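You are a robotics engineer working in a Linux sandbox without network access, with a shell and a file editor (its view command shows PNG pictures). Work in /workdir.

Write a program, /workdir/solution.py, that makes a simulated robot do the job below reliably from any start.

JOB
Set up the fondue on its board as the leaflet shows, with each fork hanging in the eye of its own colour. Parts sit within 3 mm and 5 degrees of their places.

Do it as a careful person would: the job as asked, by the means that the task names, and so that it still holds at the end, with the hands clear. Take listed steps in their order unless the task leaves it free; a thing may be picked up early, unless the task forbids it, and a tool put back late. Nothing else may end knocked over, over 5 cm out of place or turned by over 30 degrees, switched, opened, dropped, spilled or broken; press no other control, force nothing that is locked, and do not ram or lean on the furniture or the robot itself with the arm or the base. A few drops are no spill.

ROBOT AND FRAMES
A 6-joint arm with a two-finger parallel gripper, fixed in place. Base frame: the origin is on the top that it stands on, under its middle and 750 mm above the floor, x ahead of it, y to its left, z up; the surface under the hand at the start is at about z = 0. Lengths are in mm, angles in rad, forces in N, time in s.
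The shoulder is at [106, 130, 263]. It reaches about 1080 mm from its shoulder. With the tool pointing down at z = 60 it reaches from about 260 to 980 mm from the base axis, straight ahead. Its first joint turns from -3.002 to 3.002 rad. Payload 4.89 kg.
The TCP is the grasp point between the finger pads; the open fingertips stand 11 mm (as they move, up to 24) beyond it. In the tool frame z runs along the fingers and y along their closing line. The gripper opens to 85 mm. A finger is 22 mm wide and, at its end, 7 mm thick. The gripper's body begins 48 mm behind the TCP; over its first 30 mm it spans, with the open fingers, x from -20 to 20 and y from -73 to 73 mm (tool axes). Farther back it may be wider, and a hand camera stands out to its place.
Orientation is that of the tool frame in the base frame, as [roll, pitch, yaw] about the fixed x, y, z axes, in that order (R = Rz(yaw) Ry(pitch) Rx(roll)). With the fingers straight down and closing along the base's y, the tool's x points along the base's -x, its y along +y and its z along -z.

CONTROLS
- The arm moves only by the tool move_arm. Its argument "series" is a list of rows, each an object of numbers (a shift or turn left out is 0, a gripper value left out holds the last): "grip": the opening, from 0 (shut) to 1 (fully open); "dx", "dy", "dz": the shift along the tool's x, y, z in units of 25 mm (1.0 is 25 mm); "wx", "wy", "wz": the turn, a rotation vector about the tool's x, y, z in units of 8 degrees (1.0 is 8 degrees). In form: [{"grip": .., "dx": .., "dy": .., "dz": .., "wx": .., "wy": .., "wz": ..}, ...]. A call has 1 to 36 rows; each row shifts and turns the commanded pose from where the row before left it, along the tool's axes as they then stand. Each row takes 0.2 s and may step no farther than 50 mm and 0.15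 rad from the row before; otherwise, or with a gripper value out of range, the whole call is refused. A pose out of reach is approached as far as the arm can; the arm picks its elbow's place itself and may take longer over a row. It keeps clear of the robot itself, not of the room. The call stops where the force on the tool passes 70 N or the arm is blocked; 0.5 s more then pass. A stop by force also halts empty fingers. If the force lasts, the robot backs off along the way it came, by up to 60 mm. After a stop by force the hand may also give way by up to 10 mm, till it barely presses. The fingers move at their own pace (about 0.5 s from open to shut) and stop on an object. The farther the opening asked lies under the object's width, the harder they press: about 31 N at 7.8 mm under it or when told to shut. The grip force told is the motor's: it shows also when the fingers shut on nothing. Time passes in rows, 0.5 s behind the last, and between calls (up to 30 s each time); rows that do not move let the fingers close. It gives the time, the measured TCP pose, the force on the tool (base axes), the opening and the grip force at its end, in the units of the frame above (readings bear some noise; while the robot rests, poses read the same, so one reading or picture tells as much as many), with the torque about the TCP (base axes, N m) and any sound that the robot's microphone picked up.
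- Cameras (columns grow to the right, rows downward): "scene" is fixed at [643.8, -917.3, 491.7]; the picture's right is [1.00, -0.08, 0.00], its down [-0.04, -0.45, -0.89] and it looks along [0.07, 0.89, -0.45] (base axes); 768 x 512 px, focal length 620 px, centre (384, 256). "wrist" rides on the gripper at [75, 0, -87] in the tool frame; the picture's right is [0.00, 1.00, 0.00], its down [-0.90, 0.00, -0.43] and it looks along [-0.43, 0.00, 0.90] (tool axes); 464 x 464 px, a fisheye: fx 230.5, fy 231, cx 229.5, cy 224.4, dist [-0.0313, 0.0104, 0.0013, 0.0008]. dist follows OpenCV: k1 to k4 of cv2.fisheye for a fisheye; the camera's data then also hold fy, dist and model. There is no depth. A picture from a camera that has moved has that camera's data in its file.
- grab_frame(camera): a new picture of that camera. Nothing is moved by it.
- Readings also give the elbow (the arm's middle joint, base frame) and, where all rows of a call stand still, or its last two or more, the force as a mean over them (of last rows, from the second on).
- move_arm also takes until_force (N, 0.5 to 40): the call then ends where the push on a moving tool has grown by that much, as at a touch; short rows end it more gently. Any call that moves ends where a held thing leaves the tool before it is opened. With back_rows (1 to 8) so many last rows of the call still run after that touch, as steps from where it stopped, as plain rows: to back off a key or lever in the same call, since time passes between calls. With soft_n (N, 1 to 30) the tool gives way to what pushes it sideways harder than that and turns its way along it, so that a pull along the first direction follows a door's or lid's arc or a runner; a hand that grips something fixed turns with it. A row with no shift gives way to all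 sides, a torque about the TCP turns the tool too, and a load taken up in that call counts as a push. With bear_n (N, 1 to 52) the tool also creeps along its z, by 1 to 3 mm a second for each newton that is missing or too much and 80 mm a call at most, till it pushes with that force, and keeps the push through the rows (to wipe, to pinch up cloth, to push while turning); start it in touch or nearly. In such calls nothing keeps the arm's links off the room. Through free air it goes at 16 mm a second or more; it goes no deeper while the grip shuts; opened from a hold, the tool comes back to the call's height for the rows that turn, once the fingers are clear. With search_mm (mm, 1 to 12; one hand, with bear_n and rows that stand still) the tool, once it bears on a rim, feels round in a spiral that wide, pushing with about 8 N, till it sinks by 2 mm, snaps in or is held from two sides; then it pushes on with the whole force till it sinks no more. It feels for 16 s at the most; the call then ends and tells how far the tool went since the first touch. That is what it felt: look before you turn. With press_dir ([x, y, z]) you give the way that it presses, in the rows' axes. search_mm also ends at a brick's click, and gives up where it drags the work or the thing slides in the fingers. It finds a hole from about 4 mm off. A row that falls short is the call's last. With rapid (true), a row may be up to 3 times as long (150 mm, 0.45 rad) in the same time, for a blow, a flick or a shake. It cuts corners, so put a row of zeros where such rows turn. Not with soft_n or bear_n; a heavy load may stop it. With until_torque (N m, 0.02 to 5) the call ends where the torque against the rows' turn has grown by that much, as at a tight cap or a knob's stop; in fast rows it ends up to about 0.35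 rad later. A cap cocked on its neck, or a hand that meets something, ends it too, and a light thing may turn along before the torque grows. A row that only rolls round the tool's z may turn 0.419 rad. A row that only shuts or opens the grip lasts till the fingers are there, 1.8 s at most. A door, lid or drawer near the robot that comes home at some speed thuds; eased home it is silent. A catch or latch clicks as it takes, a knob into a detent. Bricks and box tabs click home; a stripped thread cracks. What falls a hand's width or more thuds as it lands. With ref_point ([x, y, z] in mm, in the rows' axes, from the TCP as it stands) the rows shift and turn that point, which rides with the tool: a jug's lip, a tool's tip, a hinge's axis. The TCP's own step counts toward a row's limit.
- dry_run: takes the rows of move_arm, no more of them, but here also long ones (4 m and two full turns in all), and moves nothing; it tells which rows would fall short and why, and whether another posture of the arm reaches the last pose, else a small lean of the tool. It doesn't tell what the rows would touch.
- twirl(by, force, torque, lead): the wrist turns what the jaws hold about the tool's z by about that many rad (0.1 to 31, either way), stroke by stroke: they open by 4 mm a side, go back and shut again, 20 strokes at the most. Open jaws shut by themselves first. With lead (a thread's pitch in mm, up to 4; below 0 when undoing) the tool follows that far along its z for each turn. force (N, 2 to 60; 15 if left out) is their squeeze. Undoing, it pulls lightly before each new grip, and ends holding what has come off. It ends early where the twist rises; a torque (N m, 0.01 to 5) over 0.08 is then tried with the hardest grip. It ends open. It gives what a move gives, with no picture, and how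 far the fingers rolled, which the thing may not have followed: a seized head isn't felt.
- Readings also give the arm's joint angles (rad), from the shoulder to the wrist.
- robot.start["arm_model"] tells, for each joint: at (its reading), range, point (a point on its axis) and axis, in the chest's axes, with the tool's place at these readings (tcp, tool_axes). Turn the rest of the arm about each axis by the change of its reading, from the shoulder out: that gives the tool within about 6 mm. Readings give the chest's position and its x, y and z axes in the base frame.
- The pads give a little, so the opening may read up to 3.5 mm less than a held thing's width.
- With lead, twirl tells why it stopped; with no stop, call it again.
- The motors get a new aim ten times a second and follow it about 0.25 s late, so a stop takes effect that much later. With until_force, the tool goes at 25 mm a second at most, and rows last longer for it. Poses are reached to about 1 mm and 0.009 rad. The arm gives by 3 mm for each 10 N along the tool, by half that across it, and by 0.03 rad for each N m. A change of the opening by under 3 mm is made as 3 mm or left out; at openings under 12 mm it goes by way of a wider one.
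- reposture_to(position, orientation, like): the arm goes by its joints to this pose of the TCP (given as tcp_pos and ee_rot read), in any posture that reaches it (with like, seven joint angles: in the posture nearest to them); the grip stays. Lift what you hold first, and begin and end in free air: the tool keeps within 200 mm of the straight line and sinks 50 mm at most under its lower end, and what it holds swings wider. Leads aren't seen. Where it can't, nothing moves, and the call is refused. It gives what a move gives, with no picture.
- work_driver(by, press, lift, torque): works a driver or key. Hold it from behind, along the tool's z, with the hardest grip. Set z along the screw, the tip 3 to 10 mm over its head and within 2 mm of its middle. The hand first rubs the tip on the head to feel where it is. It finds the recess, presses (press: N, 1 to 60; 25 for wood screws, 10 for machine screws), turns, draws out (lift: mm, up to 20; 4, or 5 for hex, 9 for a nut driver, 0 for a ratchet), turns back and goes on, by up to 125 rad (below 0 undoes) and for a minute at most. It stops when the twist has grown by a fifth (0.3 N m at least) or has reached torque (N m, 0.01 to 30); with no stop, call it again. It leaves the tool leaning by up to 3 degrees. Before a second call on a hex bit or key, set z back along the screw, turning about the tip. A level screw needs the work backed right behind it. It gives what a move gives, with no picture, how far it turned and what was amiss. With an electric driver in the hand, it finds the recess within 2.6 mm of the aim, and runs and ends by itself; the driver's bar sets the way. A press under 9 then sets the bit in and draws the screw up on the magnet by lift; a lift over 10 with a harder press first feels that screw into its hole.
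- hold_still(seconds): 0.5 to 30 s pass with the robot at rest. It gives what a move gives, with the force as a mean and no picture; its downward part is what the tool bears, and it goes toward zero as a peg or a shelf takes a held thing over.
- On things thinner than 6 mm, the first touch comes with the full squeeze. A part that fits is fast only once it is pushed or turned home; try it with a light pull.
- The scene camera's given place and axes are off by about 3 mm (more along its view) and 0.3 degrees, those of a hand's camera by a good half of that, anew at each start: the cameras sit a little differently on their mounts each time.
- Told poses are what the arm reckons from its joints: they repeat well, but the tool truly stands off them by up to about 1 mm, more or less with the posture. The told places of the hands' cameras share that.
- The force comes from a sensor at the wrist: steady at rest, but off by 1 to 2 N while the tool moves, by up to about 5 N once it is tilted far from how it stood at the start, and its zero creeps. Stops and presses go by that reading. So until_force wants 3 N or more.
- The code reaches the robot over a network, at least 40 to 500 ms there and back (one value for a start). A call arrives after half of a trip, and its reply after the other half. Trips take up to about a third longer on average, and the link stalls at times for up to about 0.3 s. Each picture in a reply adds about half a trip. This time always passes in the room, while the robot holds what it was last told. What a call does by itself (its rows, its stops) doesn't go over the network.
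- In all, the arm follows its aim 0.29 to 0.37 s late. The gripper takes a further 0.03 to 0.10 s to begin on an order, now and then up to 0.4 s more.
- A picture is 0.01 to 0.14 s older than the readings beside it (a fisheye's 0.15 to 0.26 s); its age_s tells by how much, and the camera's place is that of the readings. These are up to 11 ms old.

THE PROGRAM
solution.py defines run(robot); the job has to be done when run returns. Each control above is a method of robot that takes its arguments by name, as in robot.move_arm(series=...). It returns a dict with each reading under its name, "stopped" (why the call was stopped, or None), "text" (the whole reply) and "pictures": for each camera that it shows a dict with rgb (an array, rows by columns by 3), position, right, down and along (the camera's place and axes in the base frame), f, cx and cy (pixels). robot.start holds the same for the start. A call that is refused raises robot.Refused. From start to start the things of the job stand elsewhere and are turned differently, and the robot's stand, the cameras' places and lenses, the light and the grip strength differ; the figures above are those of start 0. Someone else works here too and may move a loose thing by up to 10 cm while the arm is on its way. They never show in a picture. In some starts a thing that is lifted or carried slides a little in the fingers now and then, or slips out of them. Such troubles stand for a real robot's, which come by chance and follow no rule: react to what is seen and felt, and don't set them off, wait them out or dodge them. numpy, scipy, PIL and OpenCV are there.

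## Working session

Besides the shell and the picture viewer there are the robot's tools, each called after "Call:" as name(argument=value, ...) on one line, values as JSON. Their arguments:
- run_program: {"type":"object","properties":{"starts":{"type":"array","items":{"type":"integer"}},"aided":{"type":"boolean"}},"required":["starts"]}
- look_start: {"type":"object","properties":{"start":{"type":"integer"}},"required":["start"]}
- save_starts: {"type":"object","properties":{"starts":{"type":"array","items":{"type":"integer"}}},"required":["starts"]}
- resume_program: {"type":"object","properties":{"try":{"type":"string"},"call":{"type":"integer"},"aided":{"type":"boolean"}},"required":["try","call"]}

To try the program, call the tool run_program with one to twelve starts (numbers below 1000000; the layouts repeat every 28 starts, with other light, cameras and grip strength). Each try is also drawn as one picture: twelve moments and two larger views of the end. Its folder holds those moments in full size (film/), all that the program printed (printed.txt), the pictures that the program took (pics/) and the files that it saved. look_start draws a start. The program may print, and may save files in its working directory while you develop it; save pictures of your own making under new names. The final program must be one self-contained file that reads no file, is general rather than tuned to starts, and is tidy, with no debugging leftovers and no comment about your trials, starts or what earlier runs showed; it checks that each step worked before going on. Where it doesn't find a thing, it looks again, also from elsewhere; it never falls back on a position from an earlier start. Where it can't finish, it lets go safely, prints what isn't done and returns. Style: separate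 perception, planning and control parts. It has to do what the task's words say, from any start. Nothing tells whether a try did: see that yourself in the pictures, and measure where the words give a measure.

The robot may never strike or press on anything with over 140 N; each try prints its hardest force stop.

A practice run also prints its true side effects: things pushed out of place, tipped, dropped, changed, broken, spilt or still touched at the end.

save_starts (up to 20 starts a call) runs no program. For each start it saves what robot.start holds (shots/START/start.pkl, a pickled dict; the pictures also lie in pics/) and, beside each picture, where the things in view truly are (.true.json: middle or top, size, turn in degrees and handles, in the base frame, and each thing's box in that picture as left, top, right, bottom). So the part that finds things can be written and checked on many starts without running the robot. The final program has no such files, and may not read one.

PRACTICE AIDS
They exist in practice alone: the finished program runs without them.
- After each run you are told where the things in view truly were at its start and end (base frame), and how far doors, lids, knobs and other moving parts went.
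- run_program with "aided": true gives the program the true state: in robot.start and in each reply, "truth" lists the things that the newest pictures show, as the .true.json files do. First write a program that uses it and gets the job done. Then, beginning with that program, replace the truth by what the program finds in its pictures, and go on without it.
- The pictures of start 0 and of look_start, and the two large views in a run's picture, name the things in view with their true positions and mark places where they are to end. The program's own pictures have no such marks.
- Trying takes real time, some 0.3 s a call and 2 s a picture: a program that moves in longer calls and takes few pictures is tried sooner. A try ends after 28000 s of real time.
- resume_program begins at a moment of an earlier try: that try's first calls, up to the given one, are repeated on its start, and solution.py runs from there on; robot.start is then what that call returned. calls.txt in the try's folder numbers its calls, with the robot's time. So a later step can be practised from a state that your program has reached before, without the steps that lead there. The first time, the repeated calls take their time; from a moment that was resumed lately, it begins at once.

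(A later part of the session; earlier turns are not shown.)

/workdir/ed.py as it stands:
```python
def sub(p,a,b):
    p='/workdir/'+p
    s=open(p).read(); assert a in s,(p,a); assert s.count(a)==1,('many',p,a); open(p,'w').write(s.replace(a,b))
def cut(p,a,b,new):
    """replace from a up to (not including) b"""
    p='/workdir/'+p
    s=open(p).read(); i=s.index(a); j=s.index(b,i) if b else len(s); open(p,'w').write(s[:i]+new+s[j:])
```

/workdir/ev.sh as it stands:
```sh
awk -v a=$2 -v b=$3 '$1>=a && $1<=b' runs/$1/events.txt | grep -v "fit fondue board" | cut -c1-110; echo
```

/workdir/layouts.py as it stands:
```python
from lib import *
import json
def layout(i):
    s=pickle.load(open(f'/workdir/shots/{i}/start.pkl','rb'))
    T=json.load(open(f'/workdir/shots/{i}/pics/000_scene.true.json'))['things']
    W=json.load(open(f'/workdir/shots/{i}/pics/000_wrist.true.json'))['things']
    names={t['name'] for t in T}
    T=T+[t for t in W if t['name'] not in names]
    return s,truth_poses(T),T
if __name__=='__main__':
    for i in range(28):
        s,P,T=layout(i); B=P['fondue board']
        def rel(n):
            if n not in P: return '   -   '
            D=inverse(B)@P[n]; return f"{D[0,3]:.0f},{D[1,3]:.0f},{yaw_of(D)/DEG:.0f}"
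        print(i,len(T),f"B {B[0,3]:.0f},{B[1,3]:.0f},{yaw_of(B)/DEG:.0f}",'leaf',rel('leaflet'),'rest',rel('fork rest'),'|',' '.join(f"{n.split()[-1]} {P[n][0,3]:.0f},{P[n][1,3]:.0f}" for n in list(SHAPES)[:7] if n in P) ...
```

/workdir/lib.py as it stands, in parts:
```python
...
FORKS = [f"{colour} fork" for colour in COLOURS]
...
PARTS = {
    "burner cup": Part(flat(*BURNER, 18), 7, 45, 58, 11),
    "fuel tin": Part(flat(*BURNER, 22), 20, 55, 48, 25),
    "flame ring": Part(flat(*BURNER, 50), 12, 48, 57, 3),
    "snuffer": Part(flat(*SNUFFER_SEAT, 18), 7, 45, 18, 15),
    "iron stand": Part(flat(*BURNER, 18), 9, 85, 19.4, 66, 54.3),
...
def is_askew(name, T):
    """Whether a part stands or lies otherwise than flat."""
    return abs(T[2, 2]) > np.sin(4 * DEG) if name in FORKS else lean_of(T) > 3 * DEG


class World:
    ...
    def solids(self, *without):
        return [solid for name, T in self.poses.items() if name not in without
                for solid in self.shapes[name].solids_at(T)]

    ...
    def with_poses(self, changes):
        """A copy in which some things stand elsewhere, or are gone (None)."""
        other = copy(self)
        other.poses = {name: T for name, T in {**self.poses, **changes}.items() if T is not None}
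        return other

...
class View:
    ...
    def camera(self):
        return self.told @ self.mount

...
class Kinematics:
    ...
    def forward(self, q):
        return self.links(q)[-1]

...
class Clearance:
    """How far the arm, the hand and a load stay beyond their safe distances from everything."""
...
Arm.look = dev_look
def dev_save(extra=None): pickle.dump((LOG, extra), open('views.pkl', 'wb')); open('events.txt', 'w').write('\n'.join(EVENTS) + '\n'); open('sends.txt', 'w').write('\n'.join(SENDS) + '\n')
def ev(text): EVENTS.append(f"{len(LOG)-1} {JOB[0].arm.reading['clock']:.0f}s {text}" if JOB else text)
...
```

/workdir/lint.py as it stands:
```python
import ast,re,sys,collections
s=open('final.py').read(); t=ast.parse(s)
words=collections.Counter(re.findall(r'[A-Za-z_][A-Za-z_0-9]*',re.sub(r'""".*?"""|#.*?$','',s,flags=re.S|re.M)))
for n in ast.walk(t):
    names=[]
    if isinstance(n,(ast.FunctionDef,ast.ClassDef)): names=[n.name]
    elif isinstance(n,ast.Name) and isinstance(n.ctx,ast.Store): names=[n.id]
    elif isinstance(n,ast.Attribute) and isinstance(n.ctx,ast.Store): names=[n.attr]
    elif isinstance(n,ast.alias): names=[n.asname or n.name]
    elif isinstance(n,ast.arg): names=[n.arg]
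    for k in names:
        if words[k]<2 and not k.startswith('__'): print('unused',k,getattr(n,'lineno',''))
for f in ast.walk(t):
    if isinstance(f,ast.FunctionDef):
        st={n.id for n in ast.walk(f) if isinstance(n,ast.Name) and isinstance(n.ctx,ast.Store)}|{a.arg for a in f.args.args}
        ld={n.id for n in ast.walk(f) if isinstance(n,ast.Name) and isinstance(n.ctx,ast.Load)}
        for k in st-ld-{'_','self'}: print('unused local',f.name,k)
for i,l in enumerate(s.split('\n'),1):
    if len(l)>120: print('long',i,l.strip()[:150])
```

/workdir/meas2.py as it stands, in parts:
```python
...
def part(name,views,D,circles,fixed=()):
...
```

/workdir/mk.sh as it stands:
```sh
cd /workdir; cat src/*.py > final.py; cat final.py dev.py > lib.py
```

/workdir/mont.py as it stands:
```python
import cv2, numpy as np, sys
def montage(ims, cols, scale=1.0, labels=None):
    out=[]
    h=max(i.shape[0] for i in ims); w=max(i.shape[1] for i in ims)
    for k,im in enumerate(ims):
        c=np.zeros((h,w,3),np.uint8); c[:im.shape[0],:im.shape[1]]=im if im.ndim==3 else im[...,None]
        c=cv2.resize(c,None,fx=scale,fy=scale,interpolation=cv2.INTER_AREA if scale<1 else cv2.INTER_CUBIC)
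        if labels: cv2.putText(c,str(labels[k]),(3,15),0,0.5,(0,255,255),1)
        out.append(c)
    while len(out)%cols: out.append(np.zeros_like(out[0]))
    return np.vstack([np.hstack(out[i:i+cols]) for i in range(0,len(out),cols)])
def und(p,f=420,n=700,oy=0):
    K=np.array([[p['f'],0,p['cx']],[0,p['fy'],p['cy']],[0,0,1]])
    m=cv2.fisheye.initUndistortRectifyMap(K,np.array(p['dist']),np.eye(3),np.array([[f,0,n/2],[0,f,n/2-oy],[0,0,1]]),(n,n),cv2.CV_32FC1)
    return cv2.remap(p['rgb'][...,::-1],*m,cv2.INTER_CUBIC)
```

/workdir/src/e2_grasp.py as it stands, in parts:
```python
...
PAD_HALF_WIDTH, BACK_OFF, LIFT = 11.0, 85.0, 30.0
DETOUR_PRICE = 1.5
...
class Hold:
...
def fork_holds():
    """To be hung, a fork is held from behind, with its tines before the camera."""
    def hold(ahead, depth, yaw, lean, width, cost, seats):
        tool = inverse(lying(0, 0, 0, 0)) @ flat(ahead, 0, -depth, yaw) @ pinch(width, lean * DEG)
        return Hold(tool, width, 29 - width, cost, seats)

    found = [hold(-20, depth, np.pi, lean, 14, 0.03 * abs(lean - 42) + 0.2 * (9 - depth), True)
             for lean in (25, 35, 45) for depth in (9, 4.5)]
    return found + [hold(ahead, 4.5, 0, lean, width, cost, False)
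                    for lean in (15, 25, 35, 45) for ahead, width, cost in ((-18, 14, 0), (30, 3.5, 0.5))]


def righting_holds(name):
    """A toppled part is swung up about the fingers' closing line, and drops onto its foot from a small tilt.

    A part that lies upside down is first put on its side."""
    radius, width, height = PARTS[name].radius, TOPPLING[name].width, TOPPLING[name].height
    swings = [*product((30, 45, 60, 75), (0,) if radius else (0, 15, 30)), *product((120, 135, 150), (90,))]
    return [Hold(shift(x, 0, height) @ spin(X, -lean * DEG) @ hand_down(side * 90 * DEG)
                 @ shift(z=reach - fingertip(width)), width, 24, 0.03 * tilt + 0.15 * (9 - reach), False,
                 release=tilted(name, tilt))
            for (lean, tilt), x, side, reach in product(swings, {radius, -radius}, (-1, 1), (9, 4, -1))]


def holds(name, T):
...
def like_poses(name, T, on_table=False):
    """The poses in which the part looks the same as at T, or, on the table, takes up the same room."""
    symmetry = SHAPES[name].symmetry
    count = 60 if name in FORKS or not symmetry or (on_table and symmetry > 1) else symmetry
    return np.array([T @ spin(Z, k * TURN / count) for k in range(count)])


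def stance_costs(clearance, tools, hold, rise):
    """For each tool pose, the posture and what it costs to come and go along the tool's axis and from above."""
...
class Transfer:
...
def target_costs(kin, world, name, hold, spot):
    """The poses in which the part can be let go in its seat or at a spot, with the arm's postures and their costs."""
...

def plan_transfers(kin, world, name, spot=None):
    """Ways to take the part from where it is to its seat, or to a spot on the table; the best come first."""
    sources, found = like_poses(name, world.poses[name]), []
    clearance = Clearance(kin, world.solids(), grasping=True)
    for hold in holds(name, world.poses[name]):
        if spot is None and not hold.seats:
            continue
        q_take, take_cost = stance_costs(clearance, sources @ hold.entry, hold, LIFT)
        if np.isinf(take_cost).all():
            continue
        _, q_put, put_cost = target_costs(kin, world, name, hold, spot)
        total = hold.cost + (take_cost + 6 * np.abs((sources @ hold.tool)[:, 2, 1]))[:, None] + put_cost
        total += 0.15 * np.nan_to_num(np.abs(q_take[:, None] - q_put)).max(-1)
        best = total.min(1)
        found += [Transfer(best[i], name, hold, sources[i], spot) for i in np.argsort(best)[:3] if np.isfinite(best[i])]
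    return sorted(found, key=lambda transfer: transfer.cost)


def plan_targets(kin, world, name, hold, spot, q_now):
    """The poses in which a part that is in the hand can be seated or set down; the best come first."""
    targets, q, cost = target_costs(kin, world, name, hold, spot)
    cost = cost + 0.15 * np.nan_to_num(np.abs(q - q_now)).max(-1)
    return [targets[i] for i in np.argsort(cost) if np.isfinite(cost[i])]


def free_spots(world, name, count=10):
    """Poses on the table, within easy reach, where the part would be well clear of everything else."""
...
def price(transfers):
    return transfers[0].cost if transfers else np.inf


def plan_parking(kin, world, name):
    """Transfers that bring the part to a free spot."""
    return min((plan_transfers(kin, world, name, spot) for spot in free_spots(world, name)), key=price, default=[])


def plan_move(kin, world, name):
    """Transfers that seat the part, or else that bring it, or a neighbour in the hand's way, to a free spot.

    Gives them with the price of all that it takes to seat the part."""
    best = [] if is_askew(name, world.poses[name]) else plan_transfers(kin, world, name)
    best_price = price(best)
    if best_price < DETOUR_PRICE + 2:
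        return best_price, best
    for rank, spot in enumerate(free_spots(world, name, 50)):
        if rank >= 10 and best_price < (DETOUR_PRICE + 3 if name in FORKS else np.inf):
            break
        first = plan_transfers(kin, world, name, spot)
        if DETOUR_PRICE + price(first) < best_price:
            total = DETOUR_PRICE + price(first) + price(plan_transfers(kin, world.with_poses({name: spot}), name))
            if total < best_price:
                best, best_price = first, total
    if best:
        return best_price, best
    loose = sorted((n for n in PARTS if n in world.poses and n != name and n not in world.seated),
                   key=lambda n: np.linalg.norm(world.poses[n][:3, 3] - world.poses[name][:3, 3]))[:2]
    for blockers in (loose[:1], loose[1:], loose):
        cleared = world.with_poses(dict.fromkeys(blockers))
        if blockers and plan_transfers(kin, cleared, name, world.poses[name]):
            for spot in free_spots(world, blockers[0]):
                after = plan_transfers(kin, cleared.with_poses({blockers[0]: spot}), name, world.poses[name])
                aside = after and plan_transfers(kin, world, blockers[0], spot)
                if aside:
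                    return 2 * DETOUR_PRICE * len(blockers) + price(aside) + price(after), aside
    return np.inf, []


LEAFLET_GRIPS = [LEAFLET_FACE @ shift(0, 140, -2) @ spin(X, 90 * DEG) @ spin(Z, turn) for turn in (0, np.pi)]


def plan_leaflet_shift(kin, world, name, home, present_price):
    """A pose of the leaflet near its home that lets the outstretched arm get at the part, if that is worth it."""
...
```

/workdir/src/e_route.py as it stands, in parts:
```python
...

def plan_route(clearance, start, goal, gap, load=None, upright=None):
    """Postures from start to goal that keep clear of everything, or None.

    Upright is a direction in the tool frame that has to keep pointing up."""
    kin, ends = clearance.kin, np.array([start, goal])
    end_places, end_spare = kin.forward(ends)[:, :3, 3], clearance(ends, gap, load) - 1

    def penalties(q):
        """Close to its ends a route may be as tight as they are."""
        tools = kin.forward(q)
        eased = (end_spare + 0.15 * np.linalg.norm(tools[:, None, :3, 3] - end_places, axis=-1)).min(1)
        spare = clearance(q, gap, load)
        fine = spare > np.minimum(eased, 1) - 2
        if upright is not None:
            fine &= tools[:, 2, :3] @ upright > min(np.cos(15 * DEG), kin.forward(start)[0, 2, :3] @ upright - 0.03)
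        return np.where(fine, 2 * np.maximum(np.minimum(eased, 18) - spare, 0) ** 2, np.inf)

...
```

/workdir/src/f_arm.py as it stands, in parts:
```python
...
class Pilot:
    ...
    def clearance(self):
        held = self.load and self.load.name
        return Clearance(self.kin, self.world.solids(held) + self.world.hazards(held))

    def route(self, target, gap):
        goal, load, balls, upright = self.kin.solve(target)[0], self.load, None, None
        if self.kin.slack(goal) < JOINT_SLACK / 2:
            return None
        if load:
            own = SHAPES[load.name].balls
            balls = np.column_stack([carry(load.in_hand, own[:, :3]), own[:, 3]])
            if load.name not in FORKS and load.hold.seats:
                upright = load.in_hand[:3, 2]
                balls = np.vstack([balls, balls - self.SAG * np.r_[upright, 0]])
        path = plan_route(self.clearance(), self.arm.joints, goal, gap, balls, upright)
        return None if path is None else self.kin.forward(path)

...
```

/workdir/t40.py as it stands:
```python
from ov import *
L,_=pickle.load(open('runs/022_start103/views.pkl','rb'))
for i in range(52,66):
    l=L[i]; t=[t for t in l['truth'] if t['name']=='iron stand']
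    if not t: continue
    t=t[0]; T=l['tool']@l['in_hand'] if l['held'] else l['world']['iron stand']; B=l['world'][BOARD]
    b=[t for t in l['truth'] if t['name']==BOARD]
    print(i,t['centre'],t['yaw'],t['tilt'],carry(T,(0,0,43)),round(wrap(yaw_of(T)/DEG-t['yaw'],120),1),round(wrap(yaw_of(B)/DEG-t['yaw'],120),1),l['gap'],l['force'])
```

```bash
cd /workdir; for i in $(seq 110); do [ $(cat s1.txt s2.txt | wc -l) -ge 114 ] && break; sleep 5; done; cat s1.txt s2.txt | wc -l; cat s1.txt s2.txt | grep -v "|  [0-9]*s" | cut -c1-230; echo; cat s1.txt s2.txt | grep "views\|inspect" | cut -c1-150 | head -20
```

```text
98
3/10 FAIL no free spot to set it down [drop fondue pot [143.  -4.  18.]] | fondue pot: no way to carry it | fondue pot: no free spot to set it down | fondue pot: no free spot to set it down | fondue pot: no free spot to set it dow
7/10 FAIL there is no hold on the red fork cup4 [drop red fork [-80. -70.  25.]] | red fork: there is no hold on the red fork | red fork: there is no hold on the red fork | red fork: there is no hold on the red fork | red fork: th
10/10 FAIL there is no hold on the blue fork red>0 yellow>0 green>0 blue>0 [drop blue fork [52. 47. 25.]] | blue fork: there is no hold on the blue fork | blue fork: there is no hold on the blue fork | blue fork: there is no hold 
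14/10 FAIL there is no hold on the green fork red>0 yellow>1 green>0 [drop green fork [43. -9. 25.]] | green fork: there is no hold on the green fork | green fork: there is no hold on the green fork | green fork: there is no hold 
17/10 FAIL there is no hold on the blue fork [drop blue fork [58.  9. 25.]] | blue fork: there is no hold on the blue fork | blue fork: there is no hold on the blue fork | blue fork: there is no hold on the blue fork | blue fork: 
18/10 FAIL there is no hold on the green fork red>1 yellow>1 green>1 [drop green fork [120.  27.  25.]] | green fork: there is no hold on the green fork | green fork: there is no hold on the green fork | green fork: there is no ho
19/10 FAIL no free spot to set it down LEAF LEAF [drop fondue pot [45. 66. 18.]] | fondue pot: no way to carry it | fondue pot: no free spot to set it down | fondue pot: no free spot to set it down | fondue pot: no free spot to se
3/12 FAIL no free spot to set it down [drop fondue pot [79. 25. 18.]] | fondue pot: no way to carry it | fondue pot: no free spot to set it down | fondue pot: no free spot to set it down | fondue pot: no free spot to set it down |
4/12 FAIL there is no hold on the green fork [drop green fork [20. 49. 25.]] | green fork: there is no hold on the green fork | green fork: there is no hold on the green fork | green fork: there is no hold on the green fork | gree
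8/12 FAIL no free spot to set it down red>0 yellow>0 green>0 blue>0 [drop blue fork [146.  23.  25.]] | blue fork: no way to carry it | blue fork: no free spot to set it down | blue fork: no free spot to set it down | blue fork: n
13/12 ok [drop red fork [112.  -2.  25.]] red>3 | red fork: no free spot to set it down 63s
2/11 FAIL there is no hold on the green fork red>0 yellow>1 green>0 [drop green fork [163.  35.   7.]] | green fork: there is no hold on the green fork | green fork: there is no hold on the green fork | green fork: there is no hol
11/11 FAIL no free spot to set it down cup4 [drop fondue pot [131. -83.  18.]] | fondue pot: no way to carry it | fondue pot: no free spot to set it down | fondue pot: no free spot to set it down | fondue pot: no free spot to set 
13/11 FAIL there is no hold on the green fork [drop green fork [47. 26. 25.]] | green fork: there is no hold on the green fork | green fork: there is no hold on the green fork | green fork: there is no hold on the green fork | gre
8/13 FAIL there is no hold on the yellow fork red>0 yellow>0 [drop yellow fork [82.  8. 25.]] | yellow fork: there is no hold on the yellow fork | yellow fork: there is no hold on the yellow fork | yellow fork: there is no hold on
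14/13 FAIL there is no hold on the green fork red>0 yellow>1 green>0 [drop green fork [33. 15. 25.]] | green fork: there is no hold on the green fork | green fork: there is no hold on the green fork | green fork: there is no hold 
```

```bash
cd /workdir; pkill -f "python sim.py"; kill -- -$(cat /tmp/bash_jobs.1000/3413408befec/pid) 2>/dev/null; for d in runs/01[1-8]* runs/022*; do [ -f $d/sends.txt ] && grep -H -B3 "left the tool" $d/sends.txt | cut -c6-150 | awk '{print $1,$2,$3,$4,$5,$6,$7, $(NF-1),$NF}' | sed 's/sends.txt//' | cut -c1-90 && grep -h "slipped" $d/events.txt | cut -c1-60; done 2>/dev/null | grep -v "^--" | head -80
```

```text
015_start44/-58 360.0 n10 p[ 202.6 -294.2 46.3] 48.1 0.1
015_start44/-58 361.8 n3 p[ 202.8 -294.2 46.2] 25.5 33.5
015_start44/-58 363.7 n5 p[ 203. -294. 75.9] 25.5 34.2
015_start44/:59 368.1 n18 p[ 221.4 -327. 129.4] 27.4 st
016_start47/-22 195.1 n2 p[ 930.2 -502.1 34.6] 23.1 0.1
016_start47/-22 196.9 n3 p[ 930.3 -502. 34.5] 5.9 39.9
016_start47/-22 198.9 n5 p[ 930. -501.9 64.6] 5.9 39.5
016_start47/:23 206.9 n25 p[ 445.1 -450.9 146.3] 30.0 stopped
016_start59/-77 429.5 n3 p[ 263.8 -146.4 87.3] 48.1 0.1
016_start59/-78 433.5 n10 p[ 251. -134.9 49.1] 48.1 0.0
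016_start59/-78 435.0 n3 p[ 251.1 -134.8 49.1] 25.6 29.8
016_start59/:78 436.9 n5 p[ 250.5 -134.5 79.5] stopped i
016_start60/-16 101.2 n10 p[1046.4 225.4 34. ] 23.2 0.1
016_start60/-16 102.8 n3 p[1046.4 225.4 34.7] off[0. 6.0 38.6
016_start60/-16 104.5 n5 p[1046.8 225.4 64.4] off[ 6.0 38.0
016_start60/:17 113.2 n27 p[598.4 -66.6 101.6] off[-0.4 row 27:
016_start63/-57 341.1 n2 p[825.8 352. 67.5] off[ 32.9 0.0
016_start63/-57 342.9 n3 p[825.3 352.4 67.4] off[-0.5 4.5 37.8
016_start63/-57 344.8 n5 p[825.4 352.4 97.2] off[ 4.5 38.3
016_start63/:58 349.6 n25 p[853.7 308.3 240.5] off[128.9 stopped in
016_start64/-29 197.4 n10 p[ 355.3 -393.9 46.3] 71.3 0.1
016_start64/-29 199.1 n3 p[ 355.3 -393.7 46.4] 48.0 19.7
016_start64/-29 201.0 n5 p[ 355.3 -393.7 75.9] 48.0 19.5
016_start64/:30 204.7 n12 p[ 413.6 -329.4 115.2] 15.8 stopp
018_start74/-32 264.1 n10 p[ 857.1 -250.8 89.6] 47.5 0.0
018_start74/-32 265.8 n3 p[ 857.1 -250.8 89.9] 19.5 43.5
018_start74/-32 267.5 n5 p[ 857.4 -251. 119.2] 19.5 42.6
018_start74/:32 272.4 n18 p[ 778.9 -238. 208.6] 34.3 sto
32 272s TROUBLE iron stand: it slipped out of the fingers do
022_start100/-76 785.3 n10 p[ 119.5 -544.9 43.8] 28.4 0.0
022_start100/-76 786.5 n2 p[ 119.9 -546.1 43.8] 28.7 0.1
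022_start100/-76 788.0 n3 p[ 119.8 -546.1 43.8] 12.5 41.8
022_start100/:76 789.1 n5 p[ 120.2 -545.8 60. 33.5 stoppe
76 789s TROUBLE blue fork: it slipped out of the fingers dou
022_start103/-34 307.1 n2 p[ 307.3 -576.4 45.6] 70.3 0.0
022_start103/-34 308.7 n3 p[ 308.1 -576.5 45.6] 47.9 24.5
022_start103/-34 310.5 n5 p[ 307.9 -575.6 75.4] 47.9 24.2
022_start103/:34 314.4 n10 p[ 407.9 -455.8 154.8] 20.4 stopped
34 314s TROUBLE fuel tin: it slipped out of the fingers doub
```

```bash
cd /workdir; export OMP_NUM_THREADS=1 OPENBLAS_NUM_THREADS=1; cat > e7.py <<'E'
from ed import *
p='src/e2_grasp.py'
cut(p,'    found = [hold(-20, depth','def righting_holds','''    found = [hold(-20, depth, np.pi, lean, 14, 0.03 * abs(lean - 42) + 0.2 * (9 - depth), True)
             for lean in (25, 35, 45) for depth in (9, 4.5)]
    places = ((-18, 14, 0), (30, 3.5, 0.5), (-55, 14, 2.5), (70, 3.5, 3.0))
    return found + [hold(ahead, 4.5, yaw, lean, width, cost + extra, False) for ahead, width, cost in places
                    for yaw, extra, leans in ((0, 0, (0, 15, 25, 35, 45)), (np.pi, 1.5, (0, 15, 30, 45)))
                    for lean in leans]


''')
p='src/e_route.py'
sub(p,'def plan_route(clearance, start, goal, gap, load=None, upright=None):','def plan_route(clearance, start, goal, gap, load=None, upright=None, widening=0.15):')
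sub(p,'''"""Close to its ends a route may be as tight as they are."""''','''"""At its ends a route may be as tight as they are; from there it has to widen, by so much per mm."""''')
sub(p,'end_spare + 0.15 * np','end_spare + widening * np')
sub('src/f_arm.py','''        return None if path is None else self.kin.forward(path)''','''        if path is None and load:
            path = plan_route(self.clearance(), self.arm.joints, goal, gap, balls, upright, widening=0.03)
        return None if path is None else self.kin.forward(path)''')
E
python e7.py; sh mk.sh; timeout 560 python sim.py 7/10 10/10 14/10 17/10 18/10 19/10 > s1.txt 2>&1 & timeout 560 python sim.py 4/12 2/11 13/11 8/13 14/13 8/12 > s2.txt 2>&1; wait;  cat s1.txt s2.txt | sed 's/\(|[^|]*\)|.* /\1 /' | cut -c1-200
```

```text
7/10 ok cup4 [drop red fork [-80. -70.  25.]] red>6 | red fork: no free spot to set it down 124s
4/12 ok [drop green fork [20. 49. 25.]] green>7 |  109s
2/11 FAIL there is no hold on the green fork red>0 yellow>1 green>0 [drop green fork [163.  35.   7.]] | green fork: there is no hold on the green fork  305s
```

```bash
cd /workdir; export OMP_NUM_THREADS=1 OPENBLAS_NUM_THREADS=1; cat > e7.py <<'E'
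from ed import *
p='src/e2_grasp.py'
cut(p,'def plan_transfers(','def plan_targets(','''class Transfers:
    """The ways to take a part from where it is and to put it elsewhere."""

    def __init__(self, kin, world, name, seating_only=False):
        self.kin, self.world, self.name = kin, world, name
        self.sources, self.takes = like_poses(name, world.poses[name]), []
        clearance = Clearance(kin, world.solids(), grasping=True)
        for hold in holds(name, world.poses[name]):
            if hold.seats or not seating_only:
                q, cost = stance_costs(clearance, self.sources @ hold.entry, hold, LIFT)
                if np.isfinite(cost).any():
                    self.takes.append((hold, q, hold.cost + cost + 6 * np.abs((self.sources @ hold.tool)[:, 2, 1])))

    def to(self, spot):
        """Transfers to a spot on the table, or to the part's seat (None); the best come first."""
        found = []
        for hold, q_take, take_cost in self.takes:
            if hold.seats or spot is not None:
                _, q_put, put_cost = target_costs(self.kin, self.world, self.name, hold, spot)
                travel = np.nan_to_num(np.abs(q_take[:, None] - q_put)).max(-1)
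                best = (take_cost[:, None] + put_cost + 0.15 * travel).min(1)
                found += [Transfer(best[i], self.name, hold, self.sources[i], spot)
                          for i in np.argsort(best)[:3] if np.isfinite(best[i])]
        return sorted(found, key=lambda transfer: transfer.cost)


''')
cut(p,'def plan_parking(','LEAFLET_GRIPS =','''def plan_parking(kin, world, name):
    """Transfers that bring the part to a free spot."""
    return min(map(Transfers(kin, world, name).to, free_spots(world, name)), key=price, default=[])


def plan_clearing(kin, world, name):
    """Transfers that bring a neighbour out of the hand's way to the part, and the price of that detour."""
    loose = sorted((other for other in PARTS if other in world.poses and other not in (name, *world.seated)),
                   key=lambda other: np.linalg.norm((world.poses[other] - world.poses[name])[:3, 3]))[:2]
    for blockers in (loose[:1], loose[1:], loose):
        cleared = world.with_poses(dict.fromkeys(blockers))
        if blockers and Transfers(kin, cleared, name).takes:
            neighbour = Transfers(kin, world, blockers[0])
            for spot in free_spots(world, blockers[0]):
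                aside = neighbour.to(spot)
                after = aside and Transfers(kin, cleared.with_poses({blockers[0]: spot}), name).takes
                if after:
                    least = min(cost.min() for _, _, cost in after)
                    return 2 * DETOUR_PRICE * len(blockers) + price(aside) + least, aside
    return np.inf, []


def plan_move(kin, world, name):
    """Transfers that seat the part, or else that bring it, or a neighbour in the hand's way, to a free spot.

    Gives them with the price of all that it takes to seat the part."""
    ways = Transfers(kin, world, name)
    best = [] if is_askew(name, world.poses[name]) else ways.to(None)
    best_price = price(best)
    if best_price < DETOUR_PRICE + 2:
        return best_price, best
    for rank, spot in enumerate(free_spots(world, name, 50)):
        if rank >= 10 and best_price < (DETOUR_PRICE + 3 if name in FORKS else np.inf):
            break
        first = ways.to(spot)
        if DETOUR_PRICE + price(first) < best_price:
            second = Transfers(kin, world.with_poses({name: spot}), name, seating_only=True).to(None)
            if DETOUR_PRICE + price(first) + price(second) < best_price:
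                best, best_price = first, DETOUR_PRICE + price(first) + price(second)
    return (best_price, best) if best else plan_clearing(kin, world, name)


''')
E
python e7.py; sh mk.sh; python lint.py; grep -n plan_transfers src/*.py scen.py dev.py; timeout 560 python sim.py 7/10 10/10 14/10 17/10 18/10 19/10 > s1.txt 2>&1 & timeout 560 python sim.py 4/12 2/11 13/11 8/13 14/13 8/12 > s2.txt 2>&1; wait;  cat s1.txt s2.txt | sed 's/\(|[^|]*\)|.* /\1 /' | cut -c1-200
```

```text
unused run 2236
7/10 ok cup4 [drop red fork [-80. -70.  25.]] red>6 | red fork: no free spot to set it down 55s
10/10 FAIL there is no hold on the blue fork red>0 yellow>0 green>0 blue>0 [drop blue fork [52. 47. 25.]] | blue fork: there is no hold on the blue fork  42s
14/10 FAIL there is no hold on the green fork red>0 yellow>1 green>0 [drop green fork [43. -9. 25.]] | green fork: there is no hold on the green fork  68s
17/10 ok [drop blue fork [58.  9. 25.]] LEAF blue>9 LEAF |  39s
18/10 FAIL no free spot to set it down red>1 yellow>1 green>1 [drop green fork [120.  27.  25.]] LEAF green>6 | green fork: no free spot to set it down  338s
4/12 ok [drop green fork [20. 49. 25.]] green>7 |  38s
2/11 FAIL there is no hold on the green fork red>0 yellow>1 green>0 [drop green fork [163.  35.   7.]] | green fork: there is no hold on the green fork  57s
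13/11 FAIL there is no hold on the green fork [drop green fork [47. 26. 25.]] | green fork: there is no hold on the green fork  63s
8/13 ok red>0 yellow>0 [drop yellow fork [82.  8. 25.]] yellow>4 green>0 blue>0 | yellow fork: no free spot to set it down 66s
14/13 FAIL there is no hold on the green fork red>0 yellow>1 green>0 [drop green fork [33. 15. 25.]] | green fork: there is no hold on the green fork  62s
8/12 ok red>0 yellow>0 green>0 blue>0 [drop blue fork [146.  23.  25.]] |  40s
```

```bash
cd /workdir; export OMP_NUM_THREADS=1 OPENBLAS_NUM_THREADS=1; cat > e7.py <<'E'
from ed import *
p='src/e2_grasp.py'
cut(p,'    places = ((-18, 14, 0)','def righting_holds','''    for (ahead, width, cost), lean in product(((-18, 14, 0), (30, 3.5, 0.5), (-55, 14, 2.5), (70, 3.5, 3)),
                                              (0, 15, 25, 35, 45, 60)):
        found += [hold(ahead, 4.5, yaw, lean, width, cost + extra + (lean > 45), False)
                  for yaw, extra in ((0, 0), (np.pi, 1.5))]
    return found


''')
sub(p,'"""To be hung, a fork is held from behind, with its tines before the camera."""','"""To be hung, a fork is held from behind, with its tines before the camera. To be laid elsewhere, any way."""')
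E
python e7.py; sh mk.sh; python lint.py; timeout 560 python sim.py 10/10 14/10 19/10 16/0 > s1.txt 2>&1 & timeout 560 python sim.py 2/11 13/11 14/13 19/2 21/1 > s2.txt 2>&1; wait;  cat s1.txt s2.txt | sed 's/\(|[^|]*\)|.* /\1 /' | cut -c1-200
```

```text
unused run 2237
10/10 FAIL there is no hold on the blue fork red>0 yellow>0 green>0 blue>0 [drop blue fork [52. 47. 25.]] | blue fork: there is no hold on the blue fork  49s
14/10 FAIL there is no hold on the green fork red>0 yellow>1 green>0 [drop green fork [43. -9. 25.]] | green fork: there is no hold on the green fork  76s
19/10 ok LEAF LEAF [drop fondue pot [45. 66. 18.]] red>0 yellow>0 blue>1 |  55s
16/0 ok LEAF LEAF red>1 yellow>1 green>1 blue>1 |  28s
2/11 FAIL there is no hold on the green fork red>0 yellow>1 green>0 [drop green fork [163.  35.   7.]] | green fork: there is no hold on the green fork  66s
13/11 FAIL there is no hold on the green fork [drop green fork [47. 26. 25.]] | green fork: there is no hold on the green fork  73s
14/13 FAIL there is no hold on the green fork red>0 yellow>1 green>0 [drop green fork [33. 15. 25.]] | green fork: there is no hold on the green fork  70s
19/2 ok LEAF LEAF [fuel tin -66,5] red>0 yellow>0 blue>1 |  51s
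21/1 ok [fondue board -67,-44] red>1 yellow>2 blue>2 |  63s
```

```bash
cd /workdir; cat > e7.py <<'E'
from ed import *
p='src/e2_grasp.py'
cut(p,'    for (ahead, width, cost), lean in product(','def righting_holds','''    places = (-18, 14, 0), (30, 3.5, 0.5), (-55, 14, 2.5), (70, 3.5, 3)
    sides = (0, 0), (np.pi, 1.5)
    return found + [hold(ahead, 4.5, yaw, lean, width, cost + extra, False)
                    for (ahead, width, cost), (yaw, extra), lean in product(places, sides, (0, 15, 25, 35, 45))]


''')
E
python e7.py; sh mk.sh; python lint.py; cp lib.py solution.py; rm -rf src_v23; cp -r src src_v23
```

```text
unused run 2236
```

Call:
run_program(starts=[100,103,105,115,116,117,119,120], aided=true)

```text
start 100: the program ran to its end; ended at 799 s after 467 calls; force stops 0; side effects: none; picture: runs/023_start100/film.png
truly, at the start (base frame, mm): fondue board middle [477.0, -426.0, 68.0], turned -2.0 degrees; burner cup middle [950.0, -551.0, 12.0], turned -119.0 degrees; fuel tin middle [318.0, -612.0, 20.0], turned -178.0 degrees; flame ring middle [458.0, -603.0, 8.0], turned 84.0 degrees; snuffer middle [593.0, -635.0, 16.0], turned -81.0 degrees; iron stand middle [769.0, -574.0, 43.0], turned -100.0 degrees; fondue pot middle [801.0, -391.0, 36.0], turned 100.0 degrees; pot lid middle [203.0, -293.0, 20.0], turned -27.0 degrees; fondue fork middle [159.0, -610.0, 20.0], turned -98.0 degrees; fondue fork middle [164.0, -575.0, 20.0], turned -98.0 degrees; fondue fork middle [168.0, -539.0, 20.0], turned -98.0 degrees; fondue fork middle [173.0, -503.0, 20.0], turned -98.0 degrees; leaflet middle [635.0, -143.0, 133.0], turned -4.0 degrees
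truly, at the end (base frame, mm): fondue board middle [477.0, -426.0, 68.0], turned -2.0 degrees; burner cup middle [417.0, -424.0, 30.0], turned -71.0 degrees; fuel tin middle [417.0, -424.0, 42.0], turned -162.0 degrees; flame ring middle [416.0, -424.0, 58.0], turned 88.0 degrees; snuffer middle [527.0, -477.0, 34.0], turned -48.0 degrees; iron stand middle [416.0, -423.0, 61.0], turned -122.0 degrees; fondue pot middle [415.0, -453.0, 133.0], turned -2.0 degrees; pot lid middle [416.0, -424.0, 182.0], turned 1.0 degrees; fondue fork middle [595.0, -410.0, 113.0], turned -44.0 degrees; fondue fork middle [592.0, -486.0, 113.0], turned 62.0 degrees; fondue fork middle [597.0, -372.0, 113.0], turned 23.0 degrees; fondue fork middle [593.0, -449.0, 113.0], turned 9.0 degrees; leaflet middle [634.0, -142.0, 133.0], turned -4.0 degrees
The fondue is set up.

start 103: the program ran to its end; ended at 859 s after 461 calls; force stops 0; side effects: none; picture: runs/023_start103/film.png
truly, at the start (base frame, mm): fondue board middle [486.0, -430.0, 68.0], turned -12.0 degrees; burner cup middle [964.0, -511.0, 12.0], turned 93.0 degrees; fuel tin middle [364.0, -628.0, 20.0], turned 45.0 degrees; flame ring middle [452.0, -628.0, 8.0], turned 103.0 degrees; snuffer middle [568.0, -623.0, 16.0], turned 10.0 degrees; iron stand middle [762.0, -612.0, 43.0], turned 45.0 degrees; fondue pot middle [806.0, -421.0, 36.0], turned 87.0 degrees; pot lid middle [210.0, -339.0, 20.0], turned -19.0 degrees; fondue fork middle [149.0, -615.0, 20.0], turned -80.0 degrees; fondue fork middle [143.0, -580.0, 20.0], turned -80.0 degrees; fondue fork middle [137.0, -544.0, 20.0], turned -80.0 degrees; fondue fork middle [131.0, -509.0, 20.0], turned -80.0 degrees; fork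 rest middle [138.0, -563.0, 12.0], turned -170.0 degrees
truly, at the end (base frame, mm): fondue board middle [486.0, -430.0, 68.0], turned -12.0 degrees; burner cup middle [427.0, -418.0, 30.0], turned 130.0 degrees; fuel tin middle [428.0, -418.0, 42.0], turned 63.0 degrees; flame ring middle [428.0, -418.0, 58.0], turned 109.0 degrees; snuffer middle [527.0, -489.0, 34.0], turned 34.0 degrees; iron stand middle [428.0, -418.0, 61.0], turned -11.0 degrees; fondue pot middle [422.0, -447.0, 133.0], turned -11.0 degrees; pot lid middle [427.0, -418.0, 182.0], turned 11.0 degrees; fondue fork middle [605.0, -435.0, 113.0], turned -17.0 degrees; fondue fork middle [590.0, -509.0, 113.0], turned -16.0 degrees; fondue fork middle [613.0, -398.0, 113.0], turned 68.0 degrees; fondue fork middle [598.0, -473.0, 113.0], turned -17.0 degrees; leaflet middle [596.0, -143.0, 133.0], turned 1.0 degrees
The fondue is set up.
46 pot lid: it slipped out of the fingers

start 105: the program ran to its end; ended at 1252 s after 712 calls; force stops 0; side effects: none; picture: runs/023_start105/film.png
truly, at the start (base frame, mm): fondue board middle [601.0, -187.0, 68.0], turned -7.0 degrees; burner cup middle [995.0, -313.0, 12.0], turned 94.0 degrees; fuel tin middle [474.0, -392.0, 20.0], turned -53.0 degrees; flame ring middle [564.0, -363.0, 8.0], turned -21.0 degrees; snuffer middle [668.0, -393.0, 16.0], turned 169.0 degrees; iron stand middle [819.0, -380.0, 43.0], turned -3.0 degrees; fondue pot middle [909.0, -151.0, 36.0], turned 69.0 degrees; pot lid middle [330.0, -57.0, 20.0], turned 21.0 degrees; fondue fork middle [253.0, -316.0, 20.0], turned -58.0 degrees; fondue fork middle [234.0, -285.0, 20.0], turned -58.0 degrees; fondue fork middle [215.0, -255.0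, 20.0], turned -58.0 degrees; fondue fork middle [196.0, -224.0, 20.0], turned -58.0 degrees; leaflet middle [729.0, 107.0, 133.0], turned 4.0 degrees
truly, at the end (base frame, mm): fondue board middle [601.0, -187.0, 68.0], turned -7.0 degrees; burner cup middle [541.0, -179.0, 30.0], turned 80.0 degrees; fuel tin middle [541.0, -179.0, 42.0], turned -30.0 degrees; flame ring middle [541.0, -179.0, 58.0], turned -10.0 degrees; snuffer middle [645.0, -243.0, 34.0], turned 180.0 degrees; iron stand middle [541.0, -178.0, 61.0], turned 10.0 degrees; fondue pot middle [537.0, -210.0, 133.0], turned -7.0 degrees; pot lid middle [540.0, -180.0, 182.0], turned 4.0 degrees; fondue fork middle [720.0, -183.0, 113.0], turned 49.0 degrees; fondue fork middle [710.0, -259.0, 113.0], turned 7.0 degrees; fondue fork middle [724.0, -146.0, 113.0], turned 73.0 degrees; fondue fork middle [715.0, -221.0, 113.0], turned 37.0 degrees
Traceback (most recent call last):
  File "solution.py", line 2239, in run
    job.assemble()
    ~~~~~~~~~~~~^^
  File "solution.py", line 2226, in assemble
    self.persist(self.advance)
    ~~~~~~~~~~~~^^^^^^^^^^^^^^
  File "solution.py", line 2152, in persist
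    return action()
  File "solution.py", line 2202, in advance
    raise Lost(f"the {name} is nowhere to be seen")
<run_path>.Lost: the iron stand is nowhere to be seen

Stopped: the iron stand is nowhere to be seen. Not done: iron stand.
32 iron stand short 12 False | 33 iron stand short 12 False | 34 iron stand short 12 False | 35 iron stand short 12 False | 36 iron stand short 12 False | 37 iron stand short 12 False | 37 iron stand: it does not go into its seat

start 115: the program ran to its end; ended at 769 s after 467 calls; force stops 0; side effects: none; picture: runs/023_start115/film.png
truly, at the start (base frame, mm): fondue board middle [552.0, -159.0, 68.0], turned -5.0 degrees; burner cup middle [961.0, -313.0, 12.0], turned -127.0 degrees; fuel tin middle [453.0, -335.0, 20.0], turned -137.0 degrees; flame ring middle [595.0, -348.0, 8.0], turned -13.0 degrees; snuffer middle [329.0, -335.0, 16.0], turned -5.0 degrees; iron stand middle [778.0, -351.0, 43.0], turned 82.0 degrees; fondue pot middle [854.0, -162.0, 36.0], turned 102.0 degrees; pot lid middle [248.0, -133.0, 20.0], turned 26.0 degrees; fondue fork middle [184.0, -384.0, 20.0], turned -91.0 degrees; fondue fork middle [184.0, -348.0, 20.0], turned -91.0 degrees; fondue fork middle [185.0, -312.0, 20.0], turned -91.0 degrees; fondue fork middle [185.0, -276.0, 20.0], turned -91.0 degrees; fork rest middle [182.0, -330.0, 12.0], turned 179.0 degrees
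truly, at the end (base frame, mm): fondue board middle [552.0, -159.0, 68.0], turned -5.0 degrees; burner cup middle [492.0, -155.0, 30.0], turned -140.0 degrees; fuel tin middle [493.0, -155.0, 42.0], turned -118.0 degrees; flame ring middle [493.0, -155.0, 58.0], turned 1.0 degrees; snuffer middle [601.0, -214.0, 34.0], turned 39.0 degrees; iron stand middle [493.0, -155.0, 61.0], turned 115.0 degrees; fondue pot middle [491.0, -184.0, 133.0], turned -4.0 degrees; pot lid middle [493.0, -155.0, 182.0], turned 34.0 degrees; fondue fork middle [672.0, -149.0, 113.0], turned 59.0 degrees; fondue fork middle [666.0, -225.0, 113.0], turned 7.0 degrees; fondue fork middle [674.0, -111.0, 113.0], turned 49.0 degrees; fondue fork middle [669.0, -187.0, 113.0], turned 22.0 degrees; leaflet middle [651.0, 122.0, 133.0], turned 9.0 degrees
The fondue is set up.
16 burner cup: it slipped out of the fingers

start 116: the program ran to its end; ended at 576 s after 352 calls; force stops 0; side effects: none; picture: runs/023_start116/film.png
truly, at the start (base frame, mm): fondue board middle [650.0, -3.0, 68.0], turned 45.0 degrees; burner cup middle [1082.0, 228.0, 12.0], turned 76.0 degrees; fuel tin middle [696.0, -189.0, 20.0], turned 40.0 degrees; flame ring middle [785.0, -100.0, 8.0], turned 73.0 degrees; snuffer middle [836.0, -40.0, 16.0], turned 137.0 degrees; iron stand middle [954.0, 113.0, 43.0], turned -31.0 degrees; fondue pot middle [833.0, 280.0, 36.0], turned 152.0 degrees; pot lid middle [380.0, -127.0, 20.0], turned 45.0 degrees; fondue fork middle [522.0, -292.0, 20.0], turned -47.0 degrees; fondue fork middle [497.0, -265.0, 20.0], turned -47.0 degrees; fondue fork middle [473.0, -239.0, 20.0], turned -47.0 degrees; fondue fork middle [448.0, -212.0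, 20.0], turned -47.0 degrees; fork rest middle [484.0, -253.0, 12.0], turned -137.0 degrees
truly, at the end (base frame, mm): fondue board middle [650.0, -3.0, 68.0], turned 45.0 degrees; burner cup middle [607.0, -45.0, 30.0], turned 141.0 degrees; fuel tin middle [608.0, -45.0, 42.0], turned 48.0 degrees; flame ring middle [607.0, -44.0, 58.0], turned 70.0 degrees; snuffer middle [722.0, -2.0, 34.0], turned 163.0 degrees; iron stand middle [608.0, -45.0, 61.0], turned -75.0 degrees; fondue pot middle [629.0, -67.0, 133.0], turned 45.0 degrees; pot lid middle [609.0, -45.0, 182.0], turned 66.0 degrees; fondue fork middle [721.0, 94.0, 113.0], turned 81.0 degrees; fondue fork middle [774.0, 40.0, 113.0], turned 81.0 degrees; fondue fork middle [694.0, 121.0, 113.0], turned 102.0 degrees; fondue fork middle [747.0, 67.0, 113.0], turned 86.0 degrees; leaflet middle [548.0, 366.0, 133.0], turned 34.0 degrees
The fondue is set up.

start 117: the program ran to its end; ended at 845 s after 465 calls; force stops 0; side effects: none; picture: runs/023_start117/film.png
truly, at the start (base frame, mm): fondue board middle [497.0, -220.0, 68.0], turned 4.0 degrees; burner cup middle [830.0, -404.0, 12.0], turned 153.0 degrees; fuel tin middle [373.0, -395.0, 20.0], turned -34.0 degrees; flame ring middle [461.0, -393.0, 8.0], turned 86.0 degrees; snuffer middle [560.0, -407.0, 16.0], turned -81.0 degrees; iron stand middle [695.0, -436.0, 43.0], turned -174.0 degrees; fondue pot middle [804.0, -195.0, 36.0], turned -90.0 degrees; pot lid middle [226.0, -200.0, 20.0], turned 1.0 degrees; fondue fork middle [127.0, -437.0, 20.0], turned -104.0 degrees; fondue fork middle [136.0, -402.0, 20.0], turned -104.0 degrees; fondue fork middle [145.0, -367.0, 20.0], turned -104.0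 degrees; fondue fork middle [154.0, -332.0, 20.0], turned -104.0 degrees; fork rest middle [139.0, -384.0, 12.0], turned 166.0 degrees
truly, at the end (base frame, mm): fondue board middle [497.0, -220.0, 68.0], turned 4.0 degrees; burner cup middle [437.0, -225.0, 30.0], turned 140.0 degrees; fuel tin middle [438.0, -225.0, 42.0], turned -15.0 degrees; flame ring middle [437.0, -225.0, 58.0], turned 96.0 degrees; snuffer middle [551.0, -267.0, 34.0], turned -59.0 degrees; iron stand middle [437.0, -224.0, 61.0], turned 124.0 degrees; fondue pot middle [439.0, -255.0, 133.0], turned 5.0 degrees; pot lid middle [436.0, -224.0, 182.0], turned 23.0 degrees; fondue fork middle [613.0, -193.0, 113.0], turned 56.0 degrees; fondue fork middle [618.0, -269.0, 113.0], turned 6.0 degrees; fondue fork middle [610.0, -155.0, 113.0], turned 28.0 degrees; fondue fork middle [615.0, -231.0, 113.0], turned 50.0 degrees; leaflet middle [532.0, 48.0, 133.0], turned 0.0 degrees
The fondue is set up.
20 ?fuel tin | 20 fuel tin: it is not where it was

start 119: the program ran to its end; ended at 642 s after 378 calls; force stops 0; side effects: none; picture: runs/023_start119/film.png
truly, at the start (base frame, mm): fondue board middle [645.0, 69.0, 68.0], turned 49.0 degrees; burner cup middle [1077.0, 217.0, 12.0], turned 160.0 degrees; fuel tin middle [668.0, -141.0, 20.0], turned -106.0 degrees; flame ring middle [754.0, -44.0, 8.0], turned 41.0 degrees; snuffer middle [838.0, 57.0, 16.0], turned 16.0 degrees; iron stand middle [931.0, 139.0, 43.0], turned -138.0 degrees; fondue pot middle [861.0, 306.0, 36.0], turned 131.0 degrees; pot lid middle [430.0, -131.0, 20.0], turned 49.0 degrees; fondue fork middle [574.0, -324.0, 20.0], turned -54.0 degrees; fondue fork middle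 [552.0, -295.0, 20.0], turned -54.0 degrees; fondue fork middle [531.0, -266.0, 20.0], turned -54.0 degrees; fondue fork middle [510.0, -237.0, 20.0], turned -54.0 degrees; fork rest middle [540.0, -282.0, 12.0], turned -144.0 degrees
truly, at the end (base frame, mm): fondue board middle [645.0, 69.0, 68.0], turned 49.0 degrees; burner cup middle [606.0, 24.0, 30.0], turned 64.0 degrees; fuel tin middle [605.0, 25.0, 42.0], turned -93.0 degrees; flame ring middle [606.0, 24.0, 58.0], turned 41.0 degrees; snuffer middle [716.0, 75.0, 34.0], turned 48.0 degrees; iron stand middle [606.0, 24.0, 61.0], turned 170.0 degrees; fondue pot middle [628.0, 4.0, 133.0], turned 49.0 degrees; pot lid middle [606.0, 24.0, 182.0], turned 79.0 degrees; fondue fork middle [708.0, 170.0, 113.0], turned 99.0 degrees; fondue fork middle [765.0, 120.0, 113.0], turned 29.0 degrees; fondue fork middle [680.0, 196.0, 113.0], turned 110.0 degrees; fondue fork middle [736.0, 146.0, 113.0], turned 85.0 degrees; leaflet middle [570.0, 344.0, 133.0], turned 39.0 degrees
The fondue is set up.
28 ?snuffer | 28 snuffer: it is not where it was

start 120: the program ran to its end; ended at 838 s after 441 calls; force stops 0; side effects: none; picture: runs/023_start120/film.png
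truly, at the start (base frame, mm): fondue board middle [492.0, -157.0, 68.0], turned -8.0 degrees; burner cup middle [873.0, -319.0, 12.0], turned 155.0 degrees; fuel tin middle [356.0, -395.0, 20.0], turned 80.0 degrees; flame ring middle [455.0, -389.0, 8.0], turned -85.0 degrees; snuffer middle [525.0, -316.0, 16.0], turned 72.0 degrees; iron stand middle [706.0, -363.0, 43.0], turned -2.0 degrees; fondue pot middle [815.0, -142.0, 36.0], turned 84.0 degrees; pot lid middle [222.0, -135.0, 20.0], turned -79.0 degrees; fondue fork middle [221.0, -397.0, 20.0], turned -89.0 degrees; fondue fork middle [221.0, -361.0, 20.0], turned -89.0 degrees; fondue fork middle [220.0, -325.0, 20.0], turned -89.0 degrees; fondue fork middle [220.0, -289.0, 20.0], turned -89.0 degrees; leaflet middle [678.0, 112.0, 133.0], turned -2.0 degrees
truly, at the end (base frame, mm): fondue board middle [492.0, -157.0, 68.0], turned -8.0 degrees; burner cup middle [433.0, -149.0, 30.0], turned 141.0 degrees; fuel tin middle [433.0, -149.0, 42.0], turned 102.0 degrees; flame ring middle [433.0, -148.0, 58.0], turned -68.0 degrees; snuffer middle [537.0, -214.0, 34.0], turned 88.0 degrees; iron stand middle [433.0, -148.0, 61.0], turned -8.0 degrees; fondue pot middle [429.0, -178.0, 133.0], turned -7.0 degrees; pot lid middle [432.0, -149.0, 182.0], turned -75.0 degrees; fondue fork middle [612.0, -155.0, 113.0], turned 16.0 degrees; fondue fork middle [601.0, -230.0, 113.0], turned 50.0 degrees; fondue fork middle [617.0, -117.0, 113.0], turned 78.0 degrees; fondue fork middle [606.0, -192.0, 113.0], turned 12.0 degrees; leaflet middle [678.0, 112.0, 133.0], turned -2.0 degrees
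The fondue is set up.
```

```bash
cd /workdir; sh ev.sh 023_start105 28 48 | grep -v "is_home" | cut -c1-130; sed -i 's/022_start103/023_start105/; s/range(52,66)/[13,29,30,31,32,37,38,39,40,41,42,43]/' t40.py; python t40.py;  python ov.py 023_start105 150 29:stand 30:stand 38:stand 39:stand 41 42:stand
```

```text
28 246s approach  iron stand cost 0.2 lean 0 w 19.4 seat
29 247s measure iron stand 0.88/176 err -0.2,0.8,0.2 tilt 0
30 252s measure iron stand 0.81/331 err -0.3,0.9,0.5 tilt 0
31 270s board_is_there fondue board True 0.84/240 err 0.4,0.2,0.5 tilt 0
31 284s lower iron stand 12.5 err 1.0,0.6,-2.8 tilt 1
32 296s lower iron stand 12.3 err 0.6,0.2,-3.4 tilt 0
33 309s lower iron stand 11.8 err 1.0,0.6,-3.2 tilt 0
34 321s lower iron stand 12.1 err 0.7,0.2,-2.7 tilt 0
35 332s lower iron stand 12.5 err 0.9,0.1,-3.0 tilt 0
36 345s lower iron stand 12.3 err 0.7,-0.1,-3.3 tilt 1
37 348s TROUBLE iron stand: it does not go into its seat doubts {'iron stand'}
37 361s lower iron stand 3.5 err 1.0,-0.2,-3.2 tilt 0
38 366s measure iron stand 0.83/172 err 0.1,0.8,0.1 tilt 0
38 366s recover iron stand  err 0.1,0.8,0.1 tilt 0
38 368s approach  iron stand cost 0.2 lean 0 w 19.4 seat
39 369s measure iron stand 0.81/175 err 0.4,0.9,0.3 tilt 0
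40 373s measure iron stand 0.80/330 err 0.4,0.9,0.4 tilt 0
41 386s board_is_there fondue board True 0.69/235 err 0.4,0.2,0.5 tilt 0
41 402s lower iron stand 0.2 err -0.1,1.5,0.2 tilt 0
42 412s approach  fondue pot cost 1.0 lean 0 w 6 seat
43 413s measure fondue pot 0.85/142 err 0.2,0.6,0.2 tilt 0
44 417s measure fondue pot 0.84/283 err 0.1,0.4,0.3 tilt 0
45 433s board_is_there fondue board True 0.77/98 err 0.4,0.2,0.5 tilt 0
45 444s lower fondue pot 0.8 err -0.1,0.4,-1.2 tilt 0
46 452s approach  pot lid cost 0.9 lean 15 w 25.5 seat
47 453s measure pot lid 0.93/104 err 0.3,0.8,0.8 tilt 0
48 457s measure pot lid 0.94/206 err 0.4,0.8,0.8 tilt 0

13 [819.0, -380.0, 43.0] -3.0 0 [ 818.86 -379.44   42.96] -0.2 -4.3 80.3 [-0.04  1.4  -0.95]
29 [819.0, -380.0, 43.0] -3.0 0 [ 818.86 -379.44   42.96] -0.2 -4.3 47.1 [-0.06  0.23 -0.03]
30 [819.0, -380.0, 43.0] -3.0 0 [ 819.23 -380.79   42.79] -0.6 -4.3 47.1 [0.44 0.25 0.38]
31 [542.0, -179.0, 143.0] -3.0 1 [ 541.04 -179.55  145.82] -4.1 -4.3 19.5 [ 0.21  0.14 -2.66]
32 [542.0, -179.0, 70.0] -1.0 0 [ 541.41 -179.18   73.44] -6.5 -6.3 19.2 [-0.02  0.   -2.51]
37 [538.0, -176.0, 70.0] 3.0 0 [ 537.04 -175.84   73.23] -10.3 -10.3 18.0 [-0.12 -0.23 -1.92]
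38 [352.0, 75.0, 43.0] -14.0 0 [350.  75.  43.] -11.3 6.7 36.3 [ 0.42  0.2  -0.62]
39 [352.0, 75.0, 43.0] -14.0 0 [351.86  74.21  42.85] -13.9 6.7 47.1 [-0.15  0.16  0.19]
40 [352.0, 75.0, 43.0] -14.0 0 [351.62  74.09  42.72] -17.7 6.7 47.1 [0.12 0.36 0.24]
41 [541.0, -178.0, 146.0] 10.0 0 [ 541.12 -179.52  145.84] -17.5 -17.3 17.1 [-0.2   0.28 -2.75]
42 [541.0, -178.0, 61.0] 10.0 0 [ 541.05 -179.57   60.96] -17.3 -17.3 36.3 [ 0.15 -0.04 -0.66]
43 [541.0, -178.0, 61.0] 10.0 0 [ 541.05 -179.57   60.96] -17.3 -17.3 33.5 [ 0.04 -0.1   0.23]
```

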